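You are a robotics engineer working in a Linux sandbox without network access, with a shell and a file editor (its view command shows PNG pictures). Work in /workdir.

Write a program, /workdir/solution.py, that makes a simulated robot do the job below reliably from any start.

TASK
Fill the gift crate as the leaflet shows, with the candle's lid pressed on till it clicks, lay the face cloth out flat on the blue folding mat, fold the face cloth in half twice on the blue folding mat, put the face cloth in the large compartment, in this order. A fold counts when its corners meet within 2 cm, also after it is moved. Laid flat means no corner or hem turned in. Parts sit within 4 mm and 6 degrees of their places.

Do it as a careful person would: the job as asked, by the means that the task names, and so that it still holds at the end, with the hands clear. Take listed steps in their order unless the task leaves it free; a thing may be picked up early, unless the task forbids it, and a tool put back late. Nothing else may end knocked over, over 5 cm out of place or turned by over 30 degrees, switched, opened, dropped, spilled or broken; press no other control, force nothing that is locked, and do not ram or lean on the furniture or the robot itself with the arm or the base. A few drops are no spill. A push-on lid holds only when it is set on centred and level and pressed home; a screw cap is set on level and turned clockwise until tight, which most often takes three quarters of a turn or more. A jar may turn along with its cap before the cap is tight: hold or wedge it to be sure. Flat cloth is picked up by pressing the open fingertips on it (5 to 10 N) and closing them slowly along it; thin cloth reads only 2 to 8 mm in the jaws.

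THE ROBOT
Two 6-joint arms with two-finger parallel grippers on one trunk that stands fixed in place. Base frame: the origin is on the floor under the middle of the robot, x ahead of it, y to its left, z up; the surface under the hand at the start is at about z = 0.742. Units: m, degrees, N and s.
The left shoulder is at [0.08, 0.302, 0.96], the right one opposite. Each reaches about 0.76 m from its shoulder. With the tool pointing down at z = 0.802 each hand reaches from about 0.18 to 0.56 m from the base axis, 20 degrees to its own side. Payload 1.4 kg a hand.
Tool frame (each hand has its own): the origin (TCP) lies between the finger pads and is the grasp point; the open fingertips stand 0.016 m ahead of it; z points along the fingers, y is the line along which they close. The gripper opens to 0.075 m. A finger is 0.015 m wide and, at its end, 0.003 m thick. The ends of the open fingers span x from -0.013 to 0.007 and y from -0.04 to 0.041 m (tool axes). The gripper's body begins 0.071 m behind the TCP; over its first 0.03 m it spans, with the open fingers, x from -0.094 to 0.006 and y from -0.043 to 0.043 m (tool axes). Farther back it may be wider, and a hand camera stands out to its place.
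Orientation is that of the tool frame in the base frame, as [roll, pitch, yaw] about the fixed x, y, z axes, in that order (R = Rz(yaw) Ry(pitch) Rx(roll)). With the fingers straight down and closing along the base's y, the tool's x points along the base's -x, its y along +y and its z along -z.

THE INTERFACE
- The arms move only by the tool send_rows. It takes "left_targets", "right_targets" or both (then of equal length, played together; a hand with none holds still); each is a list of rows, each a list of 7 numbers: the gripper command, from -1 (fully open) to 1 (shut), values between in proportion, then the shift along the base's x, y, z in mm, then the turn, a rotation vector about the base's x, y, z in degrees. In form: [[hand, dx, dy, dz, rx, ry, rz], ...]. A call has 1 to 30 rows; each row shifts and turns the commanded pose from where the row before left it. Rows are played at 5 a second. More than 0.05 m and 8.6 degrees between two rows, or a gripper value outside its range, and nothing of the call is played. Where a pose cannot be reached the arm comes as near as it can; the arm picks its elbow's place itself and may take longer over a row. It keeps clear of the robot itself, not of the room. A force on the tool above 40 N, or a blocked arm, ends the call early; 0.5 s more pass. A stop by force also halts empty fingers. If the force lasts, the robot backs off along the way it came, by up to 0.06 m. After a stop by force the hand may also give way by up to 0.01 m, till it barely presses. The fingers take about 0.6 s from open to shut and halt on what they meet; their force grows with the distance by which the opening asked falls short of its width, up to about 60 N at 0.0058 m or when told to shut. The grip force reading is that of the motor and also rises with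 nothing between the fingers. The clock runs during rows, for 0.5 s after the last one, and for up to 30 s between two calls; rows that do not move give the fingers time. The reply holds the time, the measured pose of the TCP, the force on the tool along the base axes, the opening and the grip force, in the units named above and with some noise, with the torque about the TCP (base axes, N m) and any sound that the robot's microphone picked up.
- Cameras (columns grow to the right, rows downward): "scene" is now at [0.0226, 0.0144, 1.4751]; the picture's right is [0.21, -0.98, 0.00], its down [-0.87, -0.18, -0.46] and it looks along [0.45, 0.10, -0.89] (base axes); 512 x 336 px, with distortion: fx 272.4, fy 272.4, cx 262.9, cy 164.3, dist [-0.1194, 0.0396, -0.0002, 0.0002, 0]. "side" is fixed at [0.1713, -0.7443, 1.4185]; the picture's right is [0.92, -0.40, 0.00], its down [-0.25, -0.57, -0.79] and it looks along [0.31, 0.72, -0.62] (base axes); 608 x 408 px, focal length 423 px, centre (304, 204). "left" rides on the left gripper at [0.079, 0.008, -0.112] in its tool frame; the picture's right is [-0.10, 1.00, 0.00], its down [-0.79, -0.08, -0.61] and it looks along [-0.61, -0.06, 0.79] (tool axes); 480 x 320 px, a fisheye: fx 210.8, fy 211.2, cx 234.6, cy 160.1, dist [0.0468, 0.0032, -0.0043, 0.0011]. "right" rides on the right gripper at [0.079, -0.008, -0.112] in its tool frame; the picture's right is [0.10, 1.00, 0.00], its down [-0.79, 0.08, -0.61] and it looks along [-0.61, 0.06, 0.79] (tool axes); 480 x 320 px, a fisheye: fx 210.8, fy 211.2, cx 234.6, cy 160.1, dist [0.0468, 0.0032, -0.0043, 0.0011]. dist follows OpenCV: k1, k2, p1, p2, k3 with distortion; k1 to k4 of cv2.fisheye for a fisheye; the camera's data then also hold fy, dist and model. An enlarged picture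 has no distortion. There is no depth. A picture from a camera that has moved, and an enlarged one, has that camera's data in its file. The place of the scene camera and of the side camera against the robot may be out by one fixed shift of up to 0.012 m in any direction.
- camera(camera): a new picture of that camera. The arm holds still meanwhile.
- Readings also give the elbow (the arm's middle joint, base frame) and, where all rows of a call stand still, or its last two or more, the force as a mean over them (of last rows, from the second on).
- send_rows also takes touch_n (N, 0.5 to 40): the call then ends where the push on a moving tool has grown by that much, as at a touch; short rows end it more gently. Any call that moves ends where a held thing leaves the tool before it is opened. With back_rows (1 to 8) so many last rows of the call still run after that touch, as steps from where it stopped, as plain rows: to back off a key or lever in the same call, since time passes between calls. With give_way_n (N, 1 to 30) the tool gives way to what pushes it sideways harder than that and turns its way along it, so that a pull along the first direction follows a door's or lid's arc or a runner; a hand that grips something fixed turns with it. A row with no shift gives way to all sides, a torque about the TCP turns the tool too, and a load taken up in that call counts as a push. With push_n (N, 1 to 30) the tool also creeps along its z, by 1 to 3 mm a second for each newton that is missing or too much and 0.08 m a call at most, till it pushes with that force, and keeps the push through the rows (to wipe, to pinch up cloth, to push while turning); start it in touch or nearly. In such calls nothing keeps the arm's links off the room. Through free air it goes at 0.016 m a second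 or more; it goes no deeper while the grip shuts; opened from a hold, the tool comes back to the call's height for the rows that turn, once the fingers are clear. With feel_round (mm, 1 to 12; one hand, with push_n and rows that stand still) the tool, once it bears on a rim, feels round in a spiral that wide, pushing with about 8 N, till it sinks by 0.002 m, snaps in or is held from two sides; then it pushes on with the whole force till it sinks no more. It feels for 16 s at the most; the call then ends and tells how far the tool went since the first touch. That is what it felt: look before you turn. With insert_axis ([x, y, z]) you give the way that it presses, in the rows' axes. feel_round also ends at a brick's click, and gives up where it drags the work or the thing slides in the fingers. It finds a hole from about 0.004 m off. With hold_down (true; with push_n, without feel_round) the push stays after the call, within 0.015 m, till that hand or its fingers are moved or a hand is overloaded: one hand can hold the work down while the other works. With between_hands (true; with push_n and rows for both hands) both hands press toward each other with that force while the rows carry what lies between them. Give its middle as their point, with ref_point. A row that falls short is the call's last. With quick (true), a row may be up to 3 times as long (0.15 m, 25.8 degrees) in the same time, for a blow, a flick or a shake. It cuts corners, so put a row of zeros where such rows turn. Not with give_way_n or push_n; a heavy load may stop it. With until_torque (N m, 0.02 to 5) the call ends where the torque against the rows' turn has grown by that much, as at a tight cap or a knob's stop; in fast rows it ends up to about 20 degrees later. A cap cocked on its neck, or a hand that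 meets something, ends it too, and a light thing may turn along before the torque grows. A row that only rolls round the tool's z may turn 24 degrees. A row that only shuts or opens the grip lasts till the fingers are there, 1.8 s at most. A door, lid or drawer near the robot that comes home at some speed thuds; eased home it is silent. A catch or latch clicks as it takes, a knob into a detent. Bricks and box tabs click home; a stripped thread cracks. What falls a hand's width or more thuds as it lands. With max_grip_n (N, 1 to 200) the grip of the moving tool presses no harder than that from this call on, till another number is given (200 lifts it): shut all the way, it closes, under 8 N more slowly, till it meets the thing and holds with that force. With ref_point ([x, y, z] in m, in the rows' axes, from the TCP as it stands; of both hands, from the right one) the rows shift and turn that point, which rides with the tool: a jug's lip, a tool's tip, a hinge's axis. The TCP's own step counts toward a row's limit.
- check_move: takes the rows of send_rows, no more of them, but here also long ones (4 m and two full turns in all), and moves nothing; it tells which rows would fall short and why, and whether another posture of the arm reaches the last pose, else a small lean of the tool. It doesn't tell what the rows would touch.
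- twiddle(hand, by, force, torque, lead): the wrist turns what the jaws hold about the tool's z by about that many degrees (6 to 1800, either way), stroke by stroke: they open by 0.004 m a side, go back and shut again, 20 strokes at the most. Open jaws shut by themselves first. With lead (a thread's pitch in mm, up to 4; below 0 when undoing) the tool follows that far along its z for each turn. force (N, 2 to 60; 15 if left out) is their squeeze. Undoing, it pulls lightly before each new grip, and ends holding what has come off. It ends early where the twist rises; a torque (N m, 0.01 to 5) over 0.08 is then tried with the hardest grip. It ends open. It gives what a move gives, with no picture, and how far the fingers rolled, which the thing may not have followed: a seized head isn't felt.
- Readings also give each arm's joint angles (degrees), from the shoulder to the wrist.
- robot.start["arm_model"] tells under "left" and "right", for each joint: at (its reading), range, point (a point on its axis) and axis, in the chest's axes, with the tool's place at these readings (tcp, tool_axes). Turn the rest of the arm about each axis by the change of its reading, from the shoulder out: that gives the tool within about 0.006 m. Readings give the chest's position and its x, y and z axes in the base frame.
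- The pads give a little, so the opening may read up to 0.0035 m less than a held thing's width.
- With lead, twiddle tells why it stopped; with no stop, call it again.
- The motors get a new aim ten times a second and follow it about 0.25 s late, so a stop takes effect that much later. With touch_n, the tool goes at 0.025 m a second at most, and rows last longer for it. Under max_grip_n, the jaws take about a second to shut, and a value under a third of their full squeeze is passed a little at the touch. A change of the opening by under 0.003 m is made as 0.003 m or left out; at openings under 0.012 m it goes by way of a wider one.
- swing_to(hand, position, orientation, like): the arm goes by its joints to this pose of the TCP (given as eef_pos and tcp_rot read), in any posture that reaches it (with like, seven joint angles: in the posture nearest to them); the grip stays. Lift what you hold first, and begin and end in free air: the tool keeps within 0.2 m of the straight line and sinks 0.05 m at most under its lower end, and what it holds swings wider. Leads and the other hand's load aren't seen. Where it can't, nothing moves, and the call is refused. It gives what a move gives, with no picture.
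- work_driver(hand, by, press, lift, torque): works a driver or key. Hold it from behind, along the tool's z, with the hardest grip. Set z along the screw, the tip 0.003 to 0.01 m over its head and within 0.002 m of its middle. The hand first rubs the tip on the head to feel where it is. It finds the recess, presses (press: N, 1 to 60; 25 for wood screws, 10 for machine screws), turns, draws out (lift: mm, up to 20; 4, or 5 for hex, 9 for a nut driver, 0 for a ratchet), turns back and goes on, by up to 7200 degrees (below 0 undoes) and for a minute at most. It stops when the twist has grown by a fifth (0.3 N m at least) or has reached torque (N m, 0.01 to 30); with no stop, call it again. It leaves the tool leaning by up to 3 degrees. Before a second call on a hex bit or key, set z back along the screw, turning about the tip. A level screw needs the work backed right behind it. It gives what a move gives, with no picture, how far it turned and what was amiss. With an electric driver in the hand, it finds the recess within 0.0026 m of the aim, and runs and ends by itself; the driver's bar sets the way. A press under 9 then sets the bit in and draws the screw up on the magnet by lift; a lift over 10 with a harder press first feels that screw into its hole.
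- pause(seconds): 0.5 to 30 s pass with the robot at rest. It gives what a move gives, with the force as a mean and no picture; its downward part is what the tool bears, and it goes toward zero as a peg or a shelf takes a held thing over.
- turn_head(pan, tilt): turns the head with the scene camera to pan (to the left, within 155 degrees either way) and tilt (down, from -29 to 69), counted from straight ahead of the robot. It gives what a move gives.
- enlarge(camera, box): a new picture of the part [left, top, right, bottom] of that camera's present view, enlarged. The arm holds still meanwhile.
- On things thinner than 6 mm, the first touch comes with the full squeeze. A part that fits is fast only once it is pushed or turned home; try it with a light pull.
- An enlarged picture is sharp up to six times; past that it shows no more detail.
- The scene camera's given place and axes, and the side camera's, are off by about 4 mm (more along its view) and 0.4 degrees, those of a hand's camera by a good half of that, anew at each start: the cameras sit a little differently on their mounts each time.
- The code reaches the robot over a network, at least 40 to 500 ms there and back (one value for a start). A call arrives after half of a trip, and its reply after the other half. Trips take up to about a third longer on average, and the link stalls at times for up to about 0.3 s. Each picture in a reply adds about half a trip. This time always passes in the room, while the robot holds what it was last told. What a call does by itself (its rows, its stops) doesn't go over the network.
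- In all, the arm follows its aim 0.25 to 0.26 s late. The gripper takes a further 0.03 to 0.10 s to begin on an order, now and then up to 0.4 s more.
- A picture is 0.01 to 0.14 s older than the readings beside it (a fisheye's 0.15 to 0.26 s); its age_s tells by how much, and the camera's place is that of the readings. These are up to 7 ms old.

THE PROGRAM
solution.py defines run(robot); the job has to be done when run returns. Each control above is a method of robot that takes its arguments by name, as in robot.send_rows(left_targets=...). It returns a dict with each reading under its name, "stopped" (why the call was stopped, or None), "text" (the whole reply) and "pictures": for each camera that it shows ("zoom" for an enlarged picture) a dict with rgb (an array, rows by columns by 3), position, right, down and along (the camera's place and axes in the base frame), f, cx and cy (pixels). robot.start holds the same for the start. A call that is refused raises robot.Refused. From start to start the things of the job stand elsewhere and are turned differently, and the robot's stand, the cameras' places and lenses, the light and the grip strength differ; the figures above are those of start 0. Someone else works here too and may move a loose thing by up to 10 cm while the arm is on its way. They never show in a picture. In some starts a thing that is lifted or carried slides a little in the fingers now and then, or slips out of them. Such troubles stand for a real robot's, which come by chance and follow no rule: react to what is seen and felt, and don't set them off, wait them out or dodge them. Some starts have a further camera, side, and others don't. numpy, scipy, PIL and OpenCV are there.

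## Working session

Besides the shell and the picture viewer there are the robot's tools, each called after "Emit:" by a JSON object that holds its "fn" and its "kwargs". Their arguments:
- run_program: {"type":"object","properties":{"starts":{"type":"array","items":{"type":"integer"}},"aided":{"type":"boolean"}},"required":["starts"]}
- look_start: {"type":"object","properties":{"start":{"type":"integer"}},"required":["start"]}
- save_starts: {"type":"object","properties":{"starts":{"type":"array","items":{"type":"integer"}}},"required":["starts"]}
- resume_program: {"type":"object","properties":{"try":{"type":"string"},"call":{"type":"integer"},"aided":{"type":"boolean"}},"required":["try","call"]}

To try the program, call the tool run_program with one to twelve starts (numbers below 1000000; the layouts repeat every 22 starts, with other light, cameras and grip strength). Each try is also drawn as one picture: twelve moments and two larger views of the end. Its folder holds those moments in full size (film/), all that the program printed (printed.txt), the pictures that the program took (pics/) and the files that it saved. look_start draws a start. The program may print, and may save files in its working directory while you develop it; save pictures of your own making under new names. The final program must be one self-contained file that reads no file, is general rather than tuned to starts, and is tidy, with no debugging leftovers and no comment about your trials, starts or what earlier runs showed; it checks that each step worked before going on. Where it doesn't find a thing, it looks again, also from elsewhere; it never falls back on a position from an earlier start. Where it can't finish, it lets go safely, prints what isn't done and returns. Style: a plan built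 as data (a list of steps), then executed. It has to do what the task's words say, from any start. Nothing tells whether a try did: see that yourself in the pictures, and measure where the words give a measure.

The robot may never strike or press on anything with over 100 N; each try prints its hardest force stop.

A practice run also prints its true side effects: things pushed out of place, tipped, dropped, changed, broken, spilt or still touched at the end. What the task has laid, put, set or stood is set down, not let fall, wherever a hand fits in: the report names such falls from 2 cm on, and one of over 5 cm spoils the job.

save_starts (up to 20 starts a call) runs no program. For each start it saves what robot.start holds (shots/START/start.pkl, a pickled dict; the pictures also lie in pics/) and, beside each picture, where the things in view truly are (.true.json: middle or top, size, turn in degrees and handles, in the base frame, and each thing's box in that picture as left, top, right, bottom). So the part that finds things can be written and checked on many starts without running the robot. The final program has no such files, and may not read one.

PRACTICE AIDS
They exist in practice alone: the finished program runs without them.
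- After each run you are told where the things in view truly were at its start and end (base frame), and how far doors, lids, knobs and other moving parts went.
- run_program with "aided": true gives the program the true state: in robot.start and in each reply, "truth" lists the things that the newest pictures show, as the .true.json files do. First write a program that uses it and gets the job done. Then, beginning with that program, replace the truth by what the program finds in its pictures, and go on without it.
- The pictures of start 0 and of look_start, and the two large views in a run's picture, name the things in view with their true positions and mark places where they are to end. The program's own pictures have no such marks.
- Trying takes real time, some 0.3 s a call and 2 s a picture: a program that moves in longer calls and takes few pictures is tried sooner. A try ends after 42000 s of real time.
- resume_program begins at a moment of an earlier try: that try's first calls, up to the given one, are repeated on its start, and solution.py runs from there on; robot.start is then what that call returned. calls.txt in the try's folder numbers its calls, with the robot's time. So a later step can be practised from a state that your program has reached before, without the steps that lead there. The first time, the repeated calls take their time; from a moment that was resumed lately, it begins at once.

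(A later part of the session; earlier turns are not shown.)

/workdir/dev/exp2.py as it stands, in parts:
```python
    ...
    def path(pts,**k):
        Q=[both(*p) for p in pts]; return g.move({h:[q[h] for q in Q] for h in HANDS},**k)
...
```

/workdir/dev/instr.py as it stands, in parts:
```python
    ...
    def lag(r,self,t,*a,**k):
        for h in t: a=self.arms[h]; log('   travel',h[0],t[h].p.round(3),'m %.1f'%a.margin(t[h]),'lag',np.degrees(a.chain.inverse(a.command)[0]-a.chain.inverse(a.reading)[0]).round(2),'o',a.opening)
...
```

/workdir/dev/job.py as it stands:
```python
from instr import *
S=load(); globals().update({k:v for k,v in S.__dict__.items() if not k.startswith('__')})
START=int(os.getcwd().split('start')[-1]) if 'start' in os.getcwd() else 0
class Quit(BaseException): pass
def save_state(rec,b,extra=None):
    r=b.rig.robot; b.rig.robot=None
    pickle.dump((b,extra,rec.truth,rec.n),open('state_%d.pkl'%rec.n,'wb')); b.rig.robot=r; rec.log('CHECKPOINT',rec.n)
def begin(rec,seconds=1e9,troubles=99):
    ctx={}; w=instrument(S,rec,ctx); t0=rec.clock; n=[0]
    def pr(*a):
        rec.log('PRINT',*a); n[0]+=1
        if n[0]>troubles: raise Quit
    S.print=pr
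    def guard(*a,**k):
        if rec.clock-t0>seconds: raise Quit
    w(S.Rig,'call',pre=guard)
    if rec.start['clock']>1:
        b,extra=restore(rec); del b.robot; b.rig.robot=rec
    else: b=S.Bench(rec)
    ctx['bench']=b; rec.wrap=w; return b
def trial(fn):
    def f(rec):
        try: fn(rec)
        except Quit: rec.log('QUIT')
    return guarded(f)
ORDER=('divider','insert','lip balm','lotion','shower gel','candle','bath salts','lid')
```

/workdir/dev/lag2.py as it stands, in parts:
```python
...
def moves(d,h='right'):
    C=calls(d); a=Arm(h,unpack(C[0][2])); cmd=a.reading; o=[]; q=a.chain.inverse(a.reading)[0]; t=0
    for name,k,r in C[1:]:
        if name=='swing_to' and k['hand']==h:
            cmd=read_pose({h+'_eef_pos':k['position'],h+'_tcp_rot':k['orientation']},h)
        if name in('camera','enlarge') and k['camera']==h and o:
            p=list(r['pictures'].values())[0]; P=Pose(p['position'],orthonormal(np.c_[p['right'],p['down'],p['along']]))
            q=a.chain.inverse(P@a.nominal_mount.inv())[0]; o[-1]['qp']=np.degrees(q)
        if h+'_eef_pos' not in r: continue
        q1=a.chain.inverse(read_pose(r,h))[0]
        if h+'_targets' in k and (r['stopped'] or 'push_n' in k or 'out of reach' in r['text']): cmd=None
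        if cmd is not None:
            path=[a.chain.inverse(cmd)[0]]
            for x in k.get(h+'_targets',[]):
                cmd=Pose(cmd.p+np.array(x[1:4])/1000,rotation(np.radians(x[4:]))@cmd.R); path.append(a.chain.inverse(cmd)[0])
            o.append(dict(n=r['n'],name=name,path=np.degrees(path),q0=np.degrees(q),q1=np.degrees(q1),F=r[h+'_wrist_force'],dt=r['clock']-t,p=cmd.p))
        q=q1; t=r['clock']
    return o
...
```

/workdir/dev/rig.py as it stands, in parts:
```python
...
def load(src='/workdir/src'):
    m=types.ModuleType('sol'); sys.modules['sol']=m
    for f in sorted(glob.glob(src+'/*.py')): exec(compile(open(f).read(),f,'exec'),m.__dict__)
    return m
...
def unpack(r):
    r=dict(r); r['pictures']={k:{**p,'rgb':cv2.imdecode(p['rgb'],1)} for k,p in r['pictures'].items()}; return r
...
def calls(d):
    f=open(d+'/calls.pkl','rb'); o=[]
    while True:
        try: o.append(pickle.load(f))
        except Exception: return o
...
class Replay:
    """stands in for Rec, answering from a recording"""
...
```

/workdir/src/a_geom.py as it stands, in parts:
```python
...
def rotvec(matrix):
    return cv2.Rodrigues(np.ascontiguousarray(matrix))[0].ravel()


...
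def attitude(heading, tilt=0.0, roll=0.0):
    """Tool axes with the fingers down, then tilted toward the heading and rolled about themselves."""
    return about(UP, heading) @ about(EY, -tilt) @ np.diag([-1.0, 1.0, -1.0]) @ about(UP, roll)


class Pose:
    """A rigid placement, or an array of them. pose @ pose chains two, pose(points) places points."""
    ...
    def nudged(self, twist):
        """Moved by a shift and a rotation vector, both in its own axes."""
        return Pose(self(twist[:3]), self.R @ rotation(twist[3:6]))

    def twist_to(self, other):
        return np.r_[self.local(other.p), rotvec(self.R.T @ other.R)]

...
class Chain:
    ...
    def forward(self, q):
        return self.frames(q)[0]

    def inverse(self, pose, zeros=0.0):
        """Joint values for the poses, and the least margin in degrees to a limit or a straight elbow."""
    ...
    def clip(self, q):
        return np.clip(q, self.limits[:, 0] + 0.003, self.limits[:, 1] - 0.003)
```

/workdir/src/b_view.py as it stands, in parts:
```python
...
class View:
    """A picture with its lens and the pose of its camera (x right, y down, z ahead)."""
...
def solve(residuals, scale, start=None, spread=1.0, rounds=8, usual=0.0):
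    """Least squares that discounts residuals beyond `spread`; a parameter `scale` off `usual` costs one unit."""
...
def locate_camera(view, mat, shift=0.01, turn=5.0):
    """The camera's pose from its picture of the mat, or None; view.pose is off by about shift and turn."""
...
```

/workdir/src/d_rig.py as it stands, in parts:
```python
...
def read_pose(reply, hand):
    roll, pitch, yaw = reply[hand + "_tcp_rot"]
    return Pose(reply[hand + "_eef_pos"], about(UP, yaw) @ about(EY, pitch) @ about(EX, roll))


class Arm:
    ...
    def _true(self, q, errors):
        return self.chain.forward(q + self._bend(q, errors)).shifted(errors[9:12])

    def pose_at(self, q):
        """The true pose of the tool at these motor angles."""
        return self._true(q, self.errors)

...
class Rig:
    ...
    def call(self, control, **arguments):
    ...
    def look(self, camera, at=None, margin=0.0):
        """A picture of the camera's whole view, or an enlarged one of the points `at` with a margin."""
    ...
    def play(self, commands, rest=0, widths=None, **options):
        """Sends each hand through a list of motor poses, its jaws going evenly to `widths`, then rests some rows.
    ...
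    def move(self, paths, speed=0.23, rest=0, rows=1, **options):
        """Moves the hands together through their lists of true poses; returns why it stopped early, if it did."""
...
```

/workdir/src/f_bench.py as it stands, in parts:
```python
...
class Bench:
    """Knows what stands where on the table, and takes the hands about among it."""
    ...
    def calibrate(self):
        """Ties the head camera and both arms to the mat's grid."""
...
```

```bash
cd /workdir; cp dev/x.py dev/x_crate.py; cat > dev/x.py <<'EOF'
from job import *
@trial
def run(rec):
    b=begin(rec,130,3)
    b.calibrate(); rig=b.rig
    P={'right':Pose(b.mat((0.04,-0.13,0.11)),attitude(20,15 if b.mat.p[0]<.47 else 35)),'left':Pose(b.mat((0.12,0.13,0.11)),attitude(-15,45))}
    rig.move(P); out=[]
    def note(tag,pic=False):
        row=dict(tag=tag,t=rec.clock)
        for h,a in b.arms.items(): row[h]=dict(c=a.chain.inverse(a.command)[0],q=a.chain.inverse(a.reading)[0],F=a.force)
        if pic:
            for h,a in b.arms.items():
                v=rig.look(h); row[h]['n']=rec.n; row[h]['qp']=a.chain.inverse(a.reading)[0]
        out.append(row)
    def settle(tag):
        note(tag); rig.call('pause',seconds=.5); note(tag); rig.call('pause',seconds=.7); note(tag,True)
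    settle('arrive')
    c0={h:a.chain.inverse(a.command)[0] for h,a in b.arms.items()}
    w=np.radians([.4,1,1,1,1,1])*np.array([1,1,-1 if START%2 else 1,1,1,1])
    def go(xs): rig.play({h:[a.chain.forward(c0[h]+w*x) for x in xs] for h,a in b.arms.items()})
    for x in (1.5,1.6,1.7,1.9,2.2,1.4,1.1,.9,.7,.3): go([x]); settle('%.1f'%x)
    go([-1.2,1.0,-.8,.65,-.5,.35,-.2,0]); settle('dither')
    go([1.5]); go([-1,-1,.8,.8,-.6,-.6,.4,.4,0]); settle('dither2')
    go([.5,1,1.5,2,2.5,3]); settle('ramp')
    save_state(rec,b,out)
EOF
```

```text
(no output)
```

Emit:
{"fn": "run_program", "kwargs": {"starts": [23,24,25,26], "aided": true}}

```text
start 23: the program ran to its end; ended at 73 s after 90 calls; force stops 0; side effects: none; picture: runs/013_start23/film.png
truly, at the start (base frame, m): crate divider middle [0.518, -0.563, 0.771], turned -19.0 degrees; cork insert middle [0.735, -0.475, 0.753], turned -21.0 degrees; shower gel bottle middle [0.674, 0.194, 0.781], turned 164.0 degrees; lotion bottle middle [0.609, 0.199, 0.781], turned 159.0 degrees; lip balm stick middle [0.59, 0.278, 0.774], turned 96.0 degrees; bath salts jar middle [0.764, 0.165, 0.771], turned 20.0 degrees; travel candle middle [0.686, -0.052, 0.762], turned -70.0 degrees; candle lid middle [0.553, 0.367, 0.746], turned -74.0 degrees; face cloth middle [0.386, 0.28, 0.762], its own corners [[0.428, 0.344, 0.748], [0.336, 0.302, 0.743], [0.338, 0.146, 0.743], [0.487, 0.314, 0.745]], 33% lying open; blue folding mat top [0.48, -0.085, 0.742], turned -90.0 degrees; large compartment top [0.445, -0.38, 0.745], turned -90.0 degrees; gift crate middle [0.48, -0.38, 0.763], turned -90.0 degrees
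truly, at the end (base frame, m): crate divider middle [0.518, -0.563, 0.771], turned -19.0 degrees; cork insert middle [0.735, -0.475, 0.753], turned -21.0 degrees; shower gel bottle middle [0.674, 0.194, 0.781], turned 164.0 degrees; lotion bottle middle [0.609, 0.199, 0.781], turned 159.0 degrees; lip balm stick middle [0.59, 0.278, 0.774], turned 96.0 degrees; bath salts jar middle [0.764, 0.165, 0.771], turned 20.0 degrees; travel candle middle [0.686, -0.052, 0.762], turned -70.0 degrees; candle lid middle [0.553, 0.367, 0.746], turned -74.0 degrees; face cloth middle [0.386, 0.28, 0.762], its own corners [[0.428, 0.344, 0.748], [0.336, 0.302, 0.743], [0.338, 0.146, 0.743], [0.487, 0.314, 0.745]], 33% lying open; blue folding mat top [0.48, -0.085, 0.742], turned -90.0 degrees; large compartment top [0.445, -0.38, 0.745], turned -90.0 degrees; gift crate middle [0.48, -0.38, 0.763], turned -90.0 degrees; leaflet middle [0.848, -0.106, 0.873], turned -86.0 degrees; divider holder middle [0.518, -0.563, 0.748], turned -19.0 degrees

start 24: the program ran to its end; ended at 62 s after 81 calls; force stops 0; side effects: none; picture: runs/013_start24/film.png
truly, at the start (base frame, m): crate divider middle [0.449, -0.425, 0.771], turned 16.0 degrees; cork insert middle [0.763, -0.239, 0.753], turned -32.0 degrees; shower gel bottle middle [0.683, 0.18, 0.781], turned -94.0 degrees; lotion bottle middle [0.539, 0.352, 0.781], turned -173.0 degrees; lip balm stick middle [0.556, 0.415, 0.774], turned 67.0 degrees; bath salts jar middle [0.701, 0.359, 0.771], turned -90.0 degrees; travel candle middle [0.635, 0.474, 0.762], turned -21.0 degrees; candle lid middle [0.501, 0.478, 0.746], turned -23.0 degrees; face cloth middle [0.382, 0.375, 0.761], its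 own corners [[0.411, 0.445, 0.748], [0.327, 0.389, 0.743], [0.354, 0.234, 0.745], [0.475, 0.428, 0.744]], 33% lying open; blue folding mat top [0.48, 0.065, 0.742], turned -90.0 degrees; large compartment top [0.445, -0.23, 0.745], turned -90.0 degrees; gift crate middle [0.48, -0.23, 0.763], turned -90.0 degrees
truly, at the end (base frame, m): crate divider middle [0.449, -0.425, 0.771], turned 16.0 degrees; cork insert middle [0.763, -0.239, 0.753], turned -32.0 degrees; shower gel bottle middle [0.683, 0.18, 0.781], turned -94.0 degrees; lotion bottle middle [0.539, 0.352, 0.781], turned -173.0 degrees; lip balm stick middle [0.556, 0.415, 0.774], turned 67.0 degrees; bath salts jar middle [0.701, 0.359, 0.771], turned -90.0 degrees; travel candle middle [0.635, 0.474, 0.762], turned -21.0 degrees; candle lid middle [0.501, 0.478, 0.746], turned -23.0 degrees; face cloth middle [0.382, 0.375, 0.761], its own corners [[0.411, 0.445, 0.748], [0.327, 0.389, 0.743], [0.354, 0.234, 0.745], [0.475, 0.428, 0.744]], 33% lying open; blue folding mat top [0.48, 0.065, 0.742], turned -90.0 degrees; large compartment top [0.445, -0.23, 0.745], turned -90.0 degrees; gift crate middle [0.48, -0.23, 0.763], turned -90.0 degrees; leaflet middle [0.834, 0.096, 0.873], turned -85.0 degrees; divider holder middle [0.449, -0.425, 0.748], turned 16.0 degrees
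EXC rkdir/src/d_rig.py", line 110, in call
    raise Failed(f"the robot refused {control}: {refusal}") from None
sol.Failed: the robot refused send_rows: row 1 steps farther than a row can; nothing moved

start 25: the program ran to its end; ended at 77 s after 90 calls; force stops 0; side effects: none; picture: runs/013_start25/film.png
truly, at the start (base frame, m): crate divider middle [0.36, -0.335, 0.771], turned 7.0 degrees; cork insert middle [0.632, -0.236, 0.753], turned -86.0 degrees; shower gel bottle middle [0.53, 0.546, 0.781], turned -115.0 degrees; lotion bottle middle [0.652, 0.186, 0.781], turned -167.0 degrees; lip balm stick middle [0.662, 0.047, 0.774], turned 157.0 degrees; bath salts jar middle [0.465, 0.551, 0.771], turned 179.0 degrees; travel candle middle [0.49, 0.371, 0.762], turned -37.0 degrees; candle lid middle [0.644, 0.48, 0.746], turned -135.0 degrees; face cloth middle [0.331, 0.354, 0.763], its own corners [[0.355, 0.427, 0.743], [0.283, 0.362, 0.743], [0.308, 0.214, 0.745], [0.428, 0.409, 0.745]], 33% lying open; blue folding mat top [0.43, 0.115, 0.742], turned -90.0 degrees; large compartment top [0.395, -0.18, 0.745], turned -90.0 degrees; divider holder middle [0.36, -0.335, 0.748], turned 7.0 degrees; gift crate middle [0.43, -0.18, 0.763], turned -90.0 degrees
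truly, at the end (base frame, m): crate divider middle [0.36, -0.335, 0.771], turned 7.0 degrees; cork insert middle [0.632, -0.236, 0.753], turned -86.0 degrees; shower gel bottle middle [0.53, 0.546, 0.781], turned -115.0 degrees; lotion bottle middle [0.652, 0.186, 0.781], turned -167.0 degrees; lip balm stick middle [0.662, 0.047, 0.774], turned 157.0 degrees; bath salts jar middle [0.465, 0.551, 0.771], turned 179.0 degrees; travel candle middle [0.49, 0.371, 0.762], turned -37.0 degrees; candle lid middle [0.644, 0.48, 0.746], turned -135.0 degrees; face cloth middle [0.331, 0.354, 0.763], its own corners [[0.355, 0.427, 0.743], [0.283, 0.362, 0.743], [0.308, 0.214, 0.745], [0.428, 0.409, 0.745]], 33% lying open; blue folding mat top [0.43, 0.115, 0.742], turned -90.0 degrees; large compartment top [0.395, -0.18, 0.745], turned -90.0 degrees; gift crate middle [0.43, -0.18, 0.763], turned -90.0 degrees; leaflet middle [0.806, -0.029, 0.873], turned -86.0 degrees; divider holder middle [0.36, -0.335, 0.748], turned 7.0 degrees

start 26: the program ran to its end; ended at 73 s after 81 calls; force stops 0; side effects: none; picture: runs/013_start26/film.png
truly, at the start (base frame, m): crate divider middle [0.415, -0.34, 0.771], turned 13.0 degrees; cork insert middle [0.642, -0.291, 0.753], turned 92.0 degrees; shower gel bottle middle [0.642, 0.187, 0.781], turned -109.0 degrees; lotion bottle middle [0.687, 0.447, 0.781], turned 56.0 degrees; lip balm stick middle [0.506, 0.582, 0.774], turned 130.0 degrees; bath salts jar middle [0.635, 0.273, 0.771], turned 27.0 degrees; travel candle middle [0.491, 0.372, 0.762], turned 54.0 degrees; candle lid middle [0.652, 0.387, 0.746], turned 9.0 degrees; face cloth middle [0.321, 0.353, 0.763], its own corners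 [[0.355, 0.423, 0.743], [0.277, 0.366, 0.743], [0.286, 0.217, 0.745], [0.427, 0.383, 0.745]], 32% lying open; blue folding mat top [0.43, 0.115, 0.742], turned -90.0 degrees; large compartment top [0.395, -0.18, 0.745], turned -90.0 degrees; gift crate middle [0.43, -0.18, 0.763], turned -90.0 degrees; divider holder middle [0.415, -0.34, 0.748], turned 13.0 degrees
truly, at the end (base frame, m): crate divider middle [0.415, -0.34, 0.771], turned 13.0 degrees; cork insert middle [0.642, -0.291, 0.753], turned 92.0 degrees; shower gel bottle middle [0.642, 0.187, 0.781], turned -109.0 degrees; lotion bottle middle [0.687, 0.447, 0.781], turned 56.0 degrees; lip balm stick middle [0.506, 0.582, 0.774], turned 130.0 degrees; bath salts jar middle [0.635, 0.273, 0.771], turned 27.0 degrees; travel candle middle [0.491, 0.372, 0.762], turned 54.0 degrees; candle lid middle [0.652, 0.387, 0.746], turned 9.0 degrees; face cloth middle [0.321, 0.353, 0.763], its own corners [[0.355, 0.423, 0.743], [0.277, 0.366, 0.743], [0.286, 0.217, 0.745], [0.427, 0.383, 0.745]], 32% lying open; blue folding mat top [0.43, 0.115, 0.742], turned -90.0 degrees; large compartment top [0.395, -0.18, 0.745], turned -90.0 degrees; gift crate middle [0.43, -0.18, 0.763], turned -90.0 degrees; leaflet middle [0.798, 0.109, 0.873], turned -83.0 degrees; divider holder middle [0.415, -0.34, 0.748], turned 13.0 degrees
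EXC rkdir/src/d_rig.py", line 110, in call
    raise Failed(f"the robot refused {control}: {refusal}") from None
sol.Failed: the robot refused send_rows: row 1 steps farther than a row can; nothing moved
```

```bash
cd /workdir; cat > dev/lag3.py <<'EOF'
import sys; sys.path.insert(0,'/workdir/dev')
from job import *
for d,h in (('013_start23','right'),('013_start25','left')):
    b,out,_,_=pickle.load(open(glob.glob(f'/workdir/runs/{d}/state*')[0],'rb')); a=b.arms[h]
    C={c[2]['n']:c for c in calls('/workdir/runs/'+d)}
    print(d,h)
    for i in range(0,len(out),3):
        rows=[o[h] for o in out[i:i+3]]; lag=np.degrees([r['c']-r['q'] for r in rows])
        v=View(unpack(C[rows[2]['n']][2])['pictures'][h],b.rig.gains[h]); mount=a.nominal_mount.nudged(a.errors[12:]); T=a.pose_at(rows[2]['qp']); v.pose=T@mount
        cam=locate_camera(v,b.mat); e=''
        if cam is not None: U=cam@mount.inv(); e='%s %s'%(((U.p-T.p)*1000).round(1),np.degrees(rotvec(T.R.T@U.R)).round(2))
        print('%7s'%out[i]['tag'],' | '.join('%5.2f %5.2f %5.2f'%tuple(lag[:,j]) for j in range(6)),e)
EOF
python3 dev/lag3.py
```

```text
013_start23 right
 arrive  0.04  0.03  0.03 |  0.39  0.23  0.22 | -0.42 -0.29 -0.25 | -0.85 -0.58 -0.61 |  0.56  0.34  0.34 |  1.28  0.58  0.58 [ 0.4 -1.6  0.5] [ 0.17  0.02 -0.11]
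    1.5  0.09  0.07  0.06 |  0.33  0.30  0.28 | -0.30 -0.27 -0.24 |  0.70  0.63  0.62 |  0.68  0.44  0.44 |  0.75  0.57  0.56 [ 0.9 -1.7  0.7] [ 0.2  -0.04 -0.11]
    1.6  0.02  0.02  0.01 |  0.24  0.22  0.22 | -0.29 -0.26 -0.25 |  0.71  0.70  0.70 |  0.48  0.48  0.47 |  0.61  0.61  0.60 [ 0.5 -1.7  0.6] [ 0.19 -0.03 -0.09]
    1.7  0.06  0.06  0.06 |  0.30  0.32  0.31 | -0.40 -0.43 -0.44 |  0.87  0.88  0.90 |  0.52  0.52  0.52 |  0.63  0.63  0.63 [ 0.6 -1.4  0.6] [ 0.17 -0.02 -0.13]
    1.9  0.04 -0.03 -0.03 |  0.08  0.09  0.07 | -0.02 -0.03 -0.00 |  0.58  0.48  0.47 |  0.25  0.19  0.19 |  0.53  0.48  0.48 [ 0.9 -1.7  0.3] [ 0.18 -0.02 -0.1 ]
    2.2  0.05  0.08  0.07 |  0.31  0.31  0.32 | -0.26 -0.31 -0.35 |  0.69  0.74  0.77 |  0.46  0.47  0.47 |  0.75  0.78  0.77 [ 1.  -1.4  0.4] [ 0.18 -0.03 -0.12]
    1.4 -0.09 -0.09 -0.10 | -0.37 -0.36 -0.34 |  0.25  0.26  0.23 |  0.04  0.02  0.03 | -0.20 -0.20 -0.20 |  0.02  0.02  0.02 [ 0.1 -0.8 -0.4] [ 0.14  0.09 -0.17]
    1.1 -0.00  0.04  0.05 | -0.48 -0.43 -0.43 |  0.13  0.01  0.01 | -0.27 -0.22 -0.22 | -0.23 -0.11 -0.10 | -0.25 -0.21 -0.20 [-0.   0.1 -0.6] [ 0.15  0.15 -0.26]
    0.9 -0.02 -0.02 -0.02 | -0.62 -0.64 -0.62 |  0.25  0.33  0.35 | -0.47 -0.53 -0.57 | -0.30 -0.29 -0.29 | -0.40 -0.40 -0.40 [ 0.1  0.1 -0.7] [ 0.16  0.16 -0.24]
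    0.7 -0.14 -0.13 -0.13 | -0.63 -0.64 -0.63 |  0.38  0.42  0.43 | -0.56 -0.59 -0.61 | -0.59 -0.58 -0.58 | -0.65 -0.65 -0.65 [ 0.   0.1 -0.6] [ 0.16  0.15 -0.25]
    0.3 -0.05 -0.07 -0.06 | -0.65 -0.64 -0.63 |  0.53  0.50  0.50 | -0.88 -0.87 -0.87 | -0.35 -0.36 -0.35 | -0.62 -0.63 -0.62 [-0.1  0.1 -0.6] [ 0.14  0.14 -0.23]
 dither -0.14 -0.23 -0.19 | -0.16 -0.14 -0.19 | -0.14 -0.18 -0.15 | -0.27 -0.23 -0.21 | -0.15 -0.29 -0.27 | -0.14 -0.21 -0.19 [ 0.3 -1.2  0.1] [ 0.2   0.06 -0.11]
dither2 -0.01  0.05  0.05 | -0.04 -0.10 -0.15 | -0.11  0.05  0.10 |  0.10 -0.01 -0.02 | -0.13 -0.09 -0.10 | -0.01  0.04  0.03 [-0.2 -0.1  0.2] [ 0.14  0.01 -0.25]
   ramp  0.10  0.08  0.08 |  0.20  0.17  0.16 | -0.47 -0.33 -0.29 |  1.06  0.88  0.85 |  0.61  0.37  0.38 |  0.47  0.29  0.29 [ 0.8 -1.8  0.4] [ 0.14 -0.01 -0.12]
013_start25 left
 arrive -0.02  0.03  0.03 |  0.39  0.35  0.35 | -0.30 -0.12 -0.12 | -0.86 -0.77 -0.77 |  0.57  0.46  0.46 |  1.25  0.52  0.52 [-0.2  1.9  0.1] [-0.09 -0.04 -0.03]
    1.5  0.14  0.11  0.10 |  0.42  0.41  0.40 | -0.45 -0.43 -0.39 |  0.68  0.71  0.68 |  0.77  0.55  0.55 |  0.79  0.55  0.54 [-0.1  2.1  0.3] [-0.09 -0.07 -0.03]
    1.6  0.03  0.12  0.12 |  0.25  0.23  0.21 | -0.09 -0.04 -0.01 |  0.56  0.43  0.42 |  0.37  0.45  0.45 |  0.34  0.34  0.34 [-0.1  1.6  0.4] [-0.06 -0.09  0.02]
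    1.7  0.12  0.10  0.10 |  0.30  0.29  0.29 | -0.10 -0.11 -0.11 |  0.52  0.54  0.54 |  0.52  0.51  0.51 |  0.41  0.40  0.40 [-0.   1.9  0.5] [-0.09 -0.1   0.  ]
    1.9  0.17  0.16  0.16 |  0.29  0.29  0.28 | -0.18 -0.21 -0.22 |  0.61  0.65  0.67 |  0.68  0.67  0.67 |  0.61  0.60  0.60 [0.3 2.  0.5] [-0.07 -0.09 -0.02]
    2.2  0.15  0.16  0.15 |  0.19  0.17  0.17 | -0.08 -0.05 -0.05 |  0.67  0.65  0.65 |  0.59  0.60  0.60 |  0.52  0.53  0.52 [0.1 1.8 0.1] [-0.05 -0.09 -0.02]
    1.4 -0.09 -0.09 -0.09 | -0.46 -0.46 -0.43 |  0.29  0.29  0.26 | -0.05 -0.05 -0.06 | -0.23 -0.23 -0.23 | -0.27 -0.27 -0.28 [-0.   1.1 -0.6] [-0.06  0.03 -0.01]
    1.1 -0.08 -0.06 -0.06 | -0.37 -0.36 -0.30 |  0.34  0.36  0.21 | -0.40 -0.44 -0.24 | -0.50 -0.43 -0.41 | -0.56 -0.47 -0.48 [-0.3  0.3 -0.7] [-0.03  0.06  0.01]
    0.9  0.05  0.01  0.01 | -0.50 -0.47 -0.47 |  0.49  0.49  0.49 | -0.57 -0.61 -0.61 | -0.26 -0.22 -0.22 | -0.38 -0.33 -0.33 [-0.2  0.4 -0.7] [-0.04  0.06  0.04]
    0.7 -0.02 -0.06 -0.06 | -0.32 -0.30 -0.29 |  0.09  0.05  0.06 | -0.55 -0.42 -0.44 | -0.46 -0.57 -0.57 | -0.58 -0.61 -0.61 [-0.2 -0.4 -0.8] [0.   0.1  0.06]
    0.3 -0.13 -0.05 -0.05 | -0.47 -0.37 -0.36 |  0.45  0.29  0.30 | -0.90 -0.87 -0.89 | -0.63 -0.44 -0.44 | -0.66 -0.44 -0.44 [-0.3 -0.2 -0.7] [-0.04  0.08  0.06]
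 dither -0.03 -0.03 -0.03 |  0.09  0.09  0.07 | -0.12 -0.09 -0.06 | -0.39 -0.42 -0.43 | -0.21 -0.21 -0.21 | -0.13 -0.13 -0.13 [-0.1  0.8  0.1] [-0.09 -0.   -0.02]
dither2 -0.12 -0.12 -0.12 | -0.10 -0.10 -0.12 |  0.03  0.03  0.06 |  0.05  0.05  0.04 | -0.26 -0.26 -0.26 |  0.05  0.05  0.05 [-0.1  1.1  0.1] [-0.08 -0.06  0.01]
   ramp  0.02  0.03  0.03 |  0.10  0.08  0.07 | -0.07  0.02  0.02 |  0.73  0.47  0.49 |  0.52  0.42  0.42 |  1.04  0.84  0.84 [0.2 1.9 0.2] [-0.05 -0.07 -0.01]
```

```bash
cd /workdir
cat > dev/lag4.py <<'EOF'
import sys; sys.path.insert(0,'/workdir/dev')
from job import *
os.chdir('/tmp')
for s in (23,24,25,26):
    R=Replay(f'/workdir/runs/013_start{s}'); b=Bench(R); b.calibrate(); n0=R.n
    for h,a in b.arms.items():
        data=[]; qs=[]
        for name,k,r in R.C:
            if h+'_eef_pos' in r: qs.append(a.chain.inverse(read_pose(r,h))[0])
            if name=='camera' and k['camera']==h and len(data)<16:
                v=View(unpack(r)['pictures'][h],b.rig.gains[h]); q=a.chain.inverse(v.reported@a.nominal_mount.inv())[0]; qs.append(q)
                v.pose=a.pose_at(q)@a.nominal_mount.nudged(a.errors[12:]); cam=locate_camera(v,b.mat)
                if cam is not None: data.append((len(qs)-1,cam))
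        noise=np.repeat([.0003,np.radians(.06)],3)
        def mis(x):
            B=np.abs(x[18:]); sl=np.zeros(6); T=[qs[0]]
            for p,q in zip(qs,qs[1:]): sl=np.clip(sl-(q-p),-B,B); T.append(q+sl)
            back=a.nominal_mount.nudged(x[12:18]).inv()
            return np.concatenate([a._true(T[i],x).twist_to(c@back)/noise for i,c in data])
        u=np.r_[a.USUAL,np.radians([.08]*6)]
        x=solve(mis,np.r_[a.PRIOR,np.radians([.06]*6)],np.r_[a.errors,u[18:]],spread=6,rounds=5,usual=u)
        print(s,h,len(data),'B',np.degrees(x[18:]).round(2),'rms',mis(x).reshape(-1,6).std(0).round(1),'sag',x[6:9].round(3))
EOF
python3 dev/lag4.py; for s in 24 26 35 22 43; do echo == $s; grep -E "PRINT|  ! |PICK|SLIDE|HOME" runs/012_start$s/log.txt | cut -c1-200 | head -16; done
```

```text
23 left 16 B [ 0.16  0.17  0.08 -0.01  0.12  0.12] rms [0.9 1.3 1.6 1.1 0.6 1.6] sag [ 0.006 -0.007  0.033]
23 right 16 B [0.14 0.08 0.08 0.05 0.1  0.09] rms [0.9 1.3 0.6 0.7 0.6 1.5] sag [ 0.001 -0.001  0.054]
24 left 16 B [0.15 0.13 0.06 0.06 0.1  0.1 ] rms [0.9 1.  0.4 0.7 0.7 1.1] sag [0.009 0.001 0.061]
24 right 16 B [0.16 0.09 0.03 0.07 0.15 0.1 ] rms [0.4 1.8 0.8 0.6 0.4 1.1] sag [-0.     0.002  0.063]
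25 left 16 B [0.14 0.13 0.09 0.04 0.09 0.1 ] rms [0.6 0.6 0.4 0.4 0.4 1. ] sag [0.01  0.001 0.047]
25 right 16 B [0.12 0.12 0.09 0.02 0.08 0.06] rms [0.9 1.6 1.4 0.7 0.5 0.8] sag [-0.001 -0.006  0.01 ]
26 left 16 B [0.11 0.1  0.05 0.06 0.07 0.09] rms [0.9 1.3 0.4 0.8 0.6 1.4] sag [ 0.014 -0.003  0.061]
26 right 16 B [0.13 0.09 0.03 0.12 0.12 0.06] rms [0.8 1.2 1.1 0.6 0.8 1.4] sag [ 0.002 -0.006  0.023]
== 24
[20 18s]   ! check_move None ['every row is in reach']
[24 22s]  PICK divider right hd 16 tilt 10 -> hd 90 tilt 10 tip [-2.1  0.  36. ] w 0.006 final True
[44 45s]  PICK divider right hd 91 tilt 10 -> hd 90 tilt 10 tip [-2.1  0.  36. ] w 0.006 final True
[64 64s] HOME divider [-0.  -3.   1.4] {'centre': [0.549, -0.221, 0.793], 'yaw': 90.0, 'tilt': 13, 'foot_top_z': [0.746, 0.841]}
[64 64s]  SLIDE insert right [-35.8   2.3  20. ] [ 0.64  0.08 -0.77] [-18.3 -23.8   0. ] to [ 0.747 -0.246  0.74 ] -15
[66 71s] PRINT insert: the insert is no longer where it was
[75 78s]  SLIDE insert right [-33.9   2.9  20. ] [ 0.77 -0.01 -0.64] [-64.3 -63.    0. ] to [ 0.715 -0.364  0.739] 9
[87 93s]  PICK insert right hd -32 tilt 30 -> hd 0 tilt 30 tip [-73.3   0.   12. ] w 0.052 final False
[94 105s]   ! send_rows stopped in row 5 (right hand): the held thing left the tool; the commanded pose is now the measured one []
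[94 105s] PRINT insert: a hand was stopped on its way: stopped in row 5 (right hand): the held thing left the tool; the commanded pose is now the measured one
== 26
[20 21s]   ! check_move None ['every row is in reach']
[24 25s]  PICK divider right hd 13 tilt -0 -> hd 90 tilt -0 tip [-4.  0. 36.] w 0.006 final True
[44 54s]  PICK divider right hd 90 tilt -3 -> hd 90 tilt -0 tip [-4.  0. 36.] w 0.006 final True
[64 77s]  PICK divider right hd 90 tilt -1 -> hd 90 tilt -0 tip [-4.  0. 36.] w 0.006 final True
[84 98s] HOME divider [0.2 0.6 0.7] {'centre': [0.494, -0.178, 0.812], 'yaw': 90.0, 'tilt': 9, 'foot_top_z': [0.785, 0.838]}
[84 98s]  PICK insert right hd 2 tilt 30 -> hd -30 tilt 30 tip [-8.  -1.7 16. ] w 0.037 final False
[96 118s]  PICK insert right hd 150 tilt 10 -> hd 0 tilt 10 tip [-8.  -2.1 16. ] w 0.037 final True
[103 132s]   ! send_rows stopped in row 5 (right hand): the held thing left the tool; the commanded pose is now the measured one []
[103 132s] PRINT insert: a hand was stopped on its way: stopped in row 5 (right hand): the held thing left the tool; the commanded pose is now the measured one
[112 140s]  PICK insert right hd 150 tilt 10 -> hd 0 tilt 10 tip [-8.  -2.1 16. ] w 0.037 final True
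[132 172s]  PICK insert right hd 0 tilt 10 -> hd 0 tilt 10 tip [-8.  -2.1 16. ] w 0.037 final True
[152 193s]  PICK insert right hd 0 tilt 10 -> hd 0 tilt 10 tip [-8.  -2.1 16. ] w 0.037 final True
[172 215s]  PICK insert right hd 0 tilt 10 -> hd -0 tilt 10 tip [-8.  -2.1 16. ] w 0.037 final True
[192 235s]  PICK insert right hd 0 tilt 10 -> hd 0 tilt 10 tip [-8.  -2.1 16. ] w 0.037 final True
[212 257s]  PICK insert right hd -0 tilt 10 -> hd -0 tilt 10 tip [-8.  -2.1 16. ] w 0.037 final True
[232 278s]  PICK insert right hd 0 tilt 10 -> hd 0 tilt 10 tip [-8.  -2.1 16. ] w 0.037 final True
== 35
[20 20s]   ! check_move None ['every row is in reach']
[24 24s]  SLIDE crate right [-124.     0.5   30. ] [ 0.17 -0.04 -0.98] [-35.4  -6.3   0. ] to [ 0.495 -0.378  0.739] 2
[32 37s]  PICK divider right hd -4 tilt 50 -> hd -89 tilt 50 tip [25.5  0.  36. ] w 0.006 final True
[42 51s] PRINT divider: the crate is no longer where it was
[52 67s]  PICK divider right hd 30 tilt 50 -> hd -89 tilt 50 tip [25.5  0.  36. ] w 0.006 final True
[59 78s]   ! send_rows stopped in row 4 (right hand): the held thing left the tool; the commanded pose is now the measured one []
[59 78s] PRINT divider: a hand was stopped on its way: stopped in row 4 (right hand): the held thing left the tool; the commanded pose is now the measured one
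[68 85s]  PICK divider right hd 30 tilt 50 -> hd -89 tilt 50 tip [25.5  0.  36. ] w 0.006 final True
[75 98s]   ! send_rows stopped in row 4 (right hand): the held thing left the tool; the commanded pose is now the measured one []
[75 98s] PRINT divider: a hand was stopped on its way: stopped in row 4 (right hand): the held thing left the tool; the commanded pose is now the measured one
[83 104s]  PICK divider right hd 28 tilt 50 -> hd -89 tilt 50 tip [25.5  0.  36. ] w 0.006 final True
[103 135s]  PICK divider right hd 91 tilt -31 -> hd 92 tilt -30 tip [-69.7   0.   36. ] w 0.006 final True
[111 149s] PRINT divider: the divider has shifted too far in the jaws
== 22
[20 19s]   ! check_move None ['every row is in reach']
[24 23s]  PICK divider left hd 1 tilt 20 -> hd -60 tilt 20 tip [-0.2  0.  36. ] w 0.006 final False
[26 28s] PRINT divider: the divider is no longer where it was
[34 32s]  PICK divider right hd -5 tilt -0 -> hd 91 tilt -0 tip [-4.  0. 36.] w 0.006 final True
[54 57s] HOME divider [-1.7 -3.3  2.3] {'centre': [0.448, -0.234, 0.793], 'yaw': 91.0, 'tilt': 13, 'foot_top_z': [0.746, 0.84]}
[54 57s]  PICK insert right hd -3 tilt 10 -> hd 1 tilt 10 tip [-8.  -2.1 16. ] w 0.037 final True
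[72 78s]   ! send_rows stopped in row 1 (right hand): the force on the tool passed its limit at 40 N (the readings are from after the stop); the commanded pose is now the measured one []
[75 80s] PRINT insert: the insert is not seen in its place
[104 112s] PRINT insert: the insert is not to be seen
[131 140s] PRINT insert: the insert is not to be seen
== 43
[20 25s]   ! check_move None ['every row is in reach']
[24 31s]  PICK divider right hd -22 tilt -0 -> hd -90 tilt 0 tip [-4.  0. 36.] w 0.006 final True
[42 73s]   ! send_rows stopped in row 5 (right hand): it sank and bears again, or is held from two sides; the commanded pose is now the measured one ['the right tool went since the first touch: [-0.00
[43 74s] PRINT divider: the divider did not go in
[54 93s]  PICK divider right hd 41 tilt 2 -> hd -90 tilt 0 tip [-4.  0. 36.] w 0.006 final True
[74 128s]  PICK divider right hd -90 tilt -1 -> hd -90 tilt 0 tip [-4.  0. 36.] w 0.006 final True
[94 153s]  PICK divider right hd -90 tilt -0 -> hd -90 tilt 0 tip [-4.  0. 36.] w 0.006 final True
[114 179s]  PICK divider right hd -89 tilt -0 -> hd -89 tilt 1 tip [-4.  0. 36.] w 0.006 final True
[134 206s]  PICK divider right hd -90 tilt -0 -> hd -89 tilt 0 tip [-4.  0. 36.] w 0.006 final True
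[154 232s]  PICK divider right hd -89 tilt -1 -> hd -89 tilt 0 tip [-4.  0. 36.] w 0.006 final True
[172 261s]   ! send_rows stopped in row 5 (right hand): it sank and bears again, or is held from two sides; the commanded pose is now the measured one ['the right tool went since the first touch: [-0.
[177 266s] HOME divider [-0.4  1.9  0.1] {'centre': [0.551, -0.329, 0.772], 'yaw': -89.0, 'tilt': 0, 'foot_top_z': [0.746, 0.798]}
[177 266s]  SLIDE insert right [27.3  4.2 20. ] [ 0.7  -0.12 -0.71] [-25.5  15.9   0. ] to [ 0.744 -0.377  0.74 ] -88
[189 281s]  SLIDE insert right [71.8  5.9 20. ] [ 0.8  -0.18 -0.57] [-29.6  -5.2   0. ] to [ 0.749 -0.396  0.738] -95
[197 301s]  SLIDE insert right [71.8  5.9 20. ] [ 0.8  -0.18 -0.57] [-50.7 -32.1   0. ] to [ 0.739 -0.426  0.738] -107
[209 317s]  PICK insert right hd 1 tilt 45 -> hd 30 tilt 45 tip [-56.4   4.6  16. ] w 0.012 final False
```

```bash
cd /workdir; awk -F'[][ ]' '$2>=87 && $2<=100' runs/012_start24/log.txt | cut -c1-170; echo; awk -F'[][ ]' '$2>=96 && $2<=112' runs/012_start26/log.txt | cut -c1-170; echo;  awk -F'[][ ]' '$2>=32 && $2<=68' runs/012_start35/log.txt | cut -c1-170; python3 - <<'EOF'
import sys; sys.path.insert(0,'/workdir/dev')
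from rig import *
for s,n in((24,94),(26,103),(35,59)):
    C={c[2]['n']:c for c in calls(f'/workdir/runs/012_start{s}')}
    r=C[n][2]; print(s,r['right_eef_pos'],r['right_opening'],r['right_grasp_force'],r['right_wrist_force'],len(C[n][1]['right_targets'])); print(np.array(C[n][1]['right_targets'])[:6].round(1))
EOF
```

```text
[87 93s]    track insert q 0.96 moved [ 0.4  0.  -0.4] 0.0° err [ 0.6 -0.1 -0.7] yaw 0.4 lean 0.0/0
[87 93s]  PICK insert right hd -32 tilt 30 -> hd 0 tilt 30 tip [-73.3   0.   12. ] w 0.052 final False
[88 98s]    travel r [ 0.642 -0.35   0.8  ] m 6.9 lag [ 0.05  0.13  0.47 -0.85  0.87  0.92] o 0.07
[89 98s]    track insert q 0.91 moved [ 2.2 -2.2 -0.2] 1.2° err [ 2.8 -2.3 -1. ] yaw -0.7 lean 0.4/0
[90 99s]    steer r z 0.7846 off [-3.6 -0.4 -5.6] [-0.   1.   0.1] F [-5.  0.  0.] o 0.07
[91 100s]    steer r z 0.7646 off [-2.8  1.  -3. ] [ 0.   0.6 -0.1] F [-2. -0.  1.] o 0.07
[92 101s]    grip {'right': (0.0, 0.0517, 26.7)}
[93 102s]    steer r z 0.7775 off [-0.5  1.2 -2.8] [0.2 0.3 0.1] F [ 0.  1. -2.] o 0.0517
[93 102s]  SET_DOWN
[94 105s]   ! send_rows stopped in row 5 (right hand): the held thing left the tool; the commanded pose is now the measured one []
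[94 105s] PRINT insert: a hand was stopped on its way: stopped in row 5 (right hand): the held thing left the tool; the commanded pose is now the measured one
[94 105s]  FREE_HANDS
[96 107s]  SET_DOWN
[97 110s]    travel r [ 0.309 -0.058  0.79 ] m 40.7 lag [-0.22 -0.16  0.12 -0.96 -0.66 -0.87] o 0.0
[98 110s]    track insert q 0.08 moved [ 0.  -0.5  0.7] 1.5° err [-340.4  357.3   24.9] yaw 72.5 lean 0.7/0
[98 110s]    track insert q 0.18 moved [  2.1   1.9 -15.6] 15.9° err [-338.3  359.7    8.6] yaw 71.7 lean 16.7/0
[98 110s] Traceback (most recent call last):
[98 110s] END wall 357 cpu 9

[96 118s]    steer r z 0.8022 off [-0.3 -0.8  0.3] [ 0.  -0.1 -0.4] F [ 1.  1. -2.] o 0.0468
[96 118s]  PICK insert right hd 150 tilt 10 -> hd 0 tilt 10 tip [-8.  -2.1 16. ] w 0.037 final True
[97 125s]    travel r [0.368 0.026 0.808] m 13.3 lag [ 0.    0.34 -0.12 -0.18 -0.57 -0.57] o 0.0468
[98 125s]    track insert q 0.92 moved [ 2.3 -1.9  0.6] 0.4° err [1.8 0.7 0.4] yaw 0.6 lean 0.1/0
[99 126s]    steer r z 0.7932 off [ 1.   0.7 -0.6] [-0.2 -0.1  0.1] F [1. 0. 0.] o 0.0468
[100 127s]    steer r z 0.7732 off [-1.5 -1.5 -3.1] [-0.1  0.2 -0. ] F [-1.  1.  1.] o 0.0468
[101 129s]    grip {'right': (0.0, 0.0307, 28.8)}
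[102 129s]    steer r z 0.7859 off [-0.4 -1.3 -4.2] [-0.   0.1 -0.1] F [ 0.  0. -2.] o 0.0307
[102 129s]  SEAT
[103 132s]   ! send_rows stopped in row 5 (right hand): the held thing left the tool; the commanded pose is now the measured one []
[103 132s] PRINT insert: a hand was stopped on its way: stopped in row 5 (right hand): the held thing left the tool; the commanded pose is now the measured one
[103 132s]  FREE_HANDS
[104 133s]    grip {'right': (0.012, 0.012, 0.1)}
[106 135s]  FIND crate
[108 140s]    track crate q 0.85 moved [-0.5  1.4 -2.1] 0.3° err [ 0.5 -0.4 -1. ] yaw 0.0 lean 0.5/0
[108 140s]  FIND insert
[111 140s]    spot insert False q 0.87 err [ 0.8 -0.2 -2. ] yaw 0.2 lean 0.0/0
[111 140s]    spot insert False q 0.85 err [ 0.9 -0.2 -2.2] yaw 0.3 lean 0.0/0
[112 140s]    track insert q 0.89 moved [ 0.3  0.2 -0. ] 0.0° err [ 1.1  0.  -2. ] yaw 0.2 lean 0.0/0
[112 140s]  PICK insert right hd 150 tilt 10 -> hd 0 tilt 10 tip [-8.  -2.1 16. ] w 0.037 final True

[32 37s]    track crate q 0.92 moved [ 7.2  0.3 -0.1] 0.9° err [ 0.4 -0.2 -1.3] yaw -0.2 lean 0.0/0
[32 37s]  PICK divider right hd -4 tilt 50 -> hd -89 tilt 50 tip [25.5  0.  36. ] w 0.006 final True
[33 40s]    travel r [ 0.541 -0.562  0.827] m 34.0 lag [ 0.11  0.24 -0.42 -0.66 -0.58  0.65] o 0.0279
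[34 40s]    track divider q 0.77 moved [ 1.   0.3 -1.9] 0.2° err [ 1.1  0.  -2.4] yaw 0.6 lean 0.1/0
[35 41s]    steer r z 0.8103 off [-1.9  0.2 -1.4] [ 0.3  0.4 -0.3] F [-0. -0.  1.] o 0.0279
[36 42s]    steer r z 0.7903 off [ 0.7  1.5 -0.3] [ 0.4 -0.   0. ] F [ 0. -0.  1.] o 0.0279
[37 44s]    grip {'right': (0.0, 0.0053, 30.5)}
[38 45s]    steer r z 0.8070 off [ 1.3 -1.5 -0.1] [-0.3 -0.6  0. ] F [ 1.  0. -2.] o 0.0053
[38 45s]  SEAT
[39 50s]    travel r [ 0.568 -0.396  0.848] m 2.8 lag [ 0.05 -1.4   3.54 -2.02  0.74  0.31] o 0.0053
[40 50s]    track divider q 0.70 moved [ 1.   1.8 -1. ] 0.4° err [  0.9   0.4 -10.2] yaw -0.2 lean 0.8/2
[40 50s]    track crate q 0.56 moved [-10.5   6.5  -3.8] 0.3° err [-10.1   6.4  -5.1] yaw 0.1 lean 0.2/0
[41 51s]    steer r z 0.8391 off [ 2.3 -0.5  8.7] [ 0.  -1.2 -0.1] F [-6. -1.  2.] o 0.0053
[42 51s]    track divider q 0.57 moved [-0.3  0.7  1.3] 1.5° err [34.7  3.  20.2] yaw 0.3 lean 2.0/5
[42 51s]    track crate q 0.10 moved [ 0.4  0.9 -0.8] 0.2° err [-9.7  7.3 -5.9] yaw 0.1 lean 0.2/0
[42 51s] PRINT divider: the crate is no longer where it was
[42 51s]  FREE_HANDS
[43 53s]  SET_DOWN
[44 58s]    travel r [ 0.436 -0.051  0.816] m 46.7 lag [ 0.38  0.44 -0.11 -1.36 -0.08 -0.14] o 0.0053
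[45 58s]    track divider q 0.61 moved [-0.6 -0.1 -0.2] 1.6° err [-1.5  3.5 -2.8] yaw -0.2 lean 2.4/3
[46 59s]    steer r z 0.7974 off [-3.7 -1.7 -3.3] [-0.6  1.3  0.1] F [1. 0. 1.] o 0.0053
[47 60s]    steer r z 0.7904 off [-1.1  0.4 -2.2] [-0.1 -0.   0.3] F [ 1. -1.  1.] o 0.0053
[47 60s]  LET_GO
[48 62s]    grip {'right': (0.0213, 0.0213, 0.1)}
[49 63s]    steer r z 0.8218 off [ 1.4  0.7 -0.2] [ 0.1 -0.4  0. ] F [ 0. -1. -2.] o 0.0213
[49 63s]  FIND crate
[51 67s]    track crate q 0.92 moved [10.6 -6.8  3.3] 0.3° err [ 0.5 -0.5 -1.8] yaw -0.2 lean 0.2/0
[51 67s]  FIND divider
[52 67s]    track divider q 0.86 moved [ 4.4 -4.2 -0.1] 0.0° err [ 2.3  0.1 -3.2] yaw -0.1 lean 0.1/0
[52 67s]  PICK divider right hd 30 tilt 50 -> hd -89 tilt 50 tip [25.5  0.  36. ] w 0.006 final True
[53 71s]    travel r [ 0.435 -0.057  0.821] m 48.2 lag [ 0.04  0.38 -0.   -1.04  0.4   0.7 ] o 0.0273
[54 71s]    track divider q 0.91 moved [-0.8  3.8 -0.5] 0.4° err [ 1.5  3.9 -3.7] yaw -0.5 lean 0.1/0
[55 72s]    steer r z 0.8059 off [-1.8 -1.2 -2.3] [-0.3  0.5  0.2] F [ 0. -0.  2.] o 0.0273
[56 74s]    steer r z 0.7859 off [2.  0.4 0.6] [ 0.2 -0.2 -0.2] F [-0.  1.  2.] o 0.0273
[57 76s]    grip {'right': (0.0, 0.0049, 59.2)}
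[58 76s]    steer r z 0.8020 off [1.8 2.6 1.7] [ 0.5 -0.6 -0. ] F [-0.  1. -2.] o 0.0053
[58 76s]  SEAT
[59 78s]   ! send_rows stopped in row 4 (right hand): the held thing left the tool; the commanded pose is now the measured one []
[59 78s] PRINT divider: a hand was stopped on its way: stopped in row 4 (right hand): the held thing left the tool; the commanded pose is now the measured one
[59 78s]  FREE_HANDS
[60 79s]    grip {'right': (0.012, 0.012, 0.0)}
[62 81s]  FIND crate
[64 85s]    track crate q 0.93 moved [-0.3  0.2  0.6] 0.0° err [ 0.2 -0.2 -1.2] yaw -0.2 lean 0.2/0
[64 85s]  FIND divider
[67 85s]    spot divider False q 0.57 err [29.2 18.   2.7] yaw -0.3 lean 0.0/0
[67 85s]    spot divider False q 0.90 err [-1.7  0.3  2.5] yaw 0.2 lean 0.0/0
[68 85s]    track divider q 0.86 moved [ 1.1  0.1 -1.1] 0.0° err [-0.6  0.3  1.4] yaw 0.2 lean 0.0/0
[68 85s]  PICK divider right hd 30 tilt 50 -> hd -89 tilt 50 tip [25.5  0.  36. ] w 0.006 final True
24 [0.6295, -0.2541, 0.845] 0.0065 0.0 [-1.3, -0.3, -0.1] 20
[[  1.    1.9  -0.1  30.   -0.   -0.    0. ]
 [  1.   -2.2   0.1  29.9   0.    0.    0. ]
 [  1.   -3.3  39.2   3.7   0.    0.2   2.2]
 [  1.   -7.4  38.3   3.4   0.    0.1   2.2]
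 [  1.  -11.3  37.    2.9  -0.    0.1   2.2]
 [  1.  -15.   35.3   2.5  -0.1   0.1   2.2]]
26 [0.3983, 0.0001, 0.849] 0.0 13.3 [2.2, 1.2, -0.3] 26
[[ 1.   0.9  0.9 29.8  0.  -0.  -0. ]
 [ 1.  -0.8 -0.8 30.2  0.   0.   0. ]
 [ 1.  10.2 -9.6  0.3 -0.9 -0.5 -6.6]
 [ 1.   9.6 -9.7  0.3 -0.8 -0.5 -6.6]
 [ 1.   9.  -9.8  0.3 -0.8 -0.5 -6.7]
 [ 1.   8.5 -9.8  0.3 -0.7 -0.4 -6.7]]
35 [0.4705, -0.078, 0.8708] 0.0 45.6 [-2.9, -1.3, 0.5] 23
[[  1.    2.3   1.5  36.5  -0.   -0.    0. ]
 [  1.   -1.9  -1.2  37.6   0.    0.    0. ]
 [  1.   17.3  -9.7  -1.2   0.1   2.6  -6.7]
 [  1.   16.5 -10.9  -1.    0.1   2.3  -6.7]
 [  1.   15.6 -12.   -0.8   0.1   2.   -6.7]
 [  1.   14.7 -13.1  -0.6  -0.    1.7  -6.7]]
```

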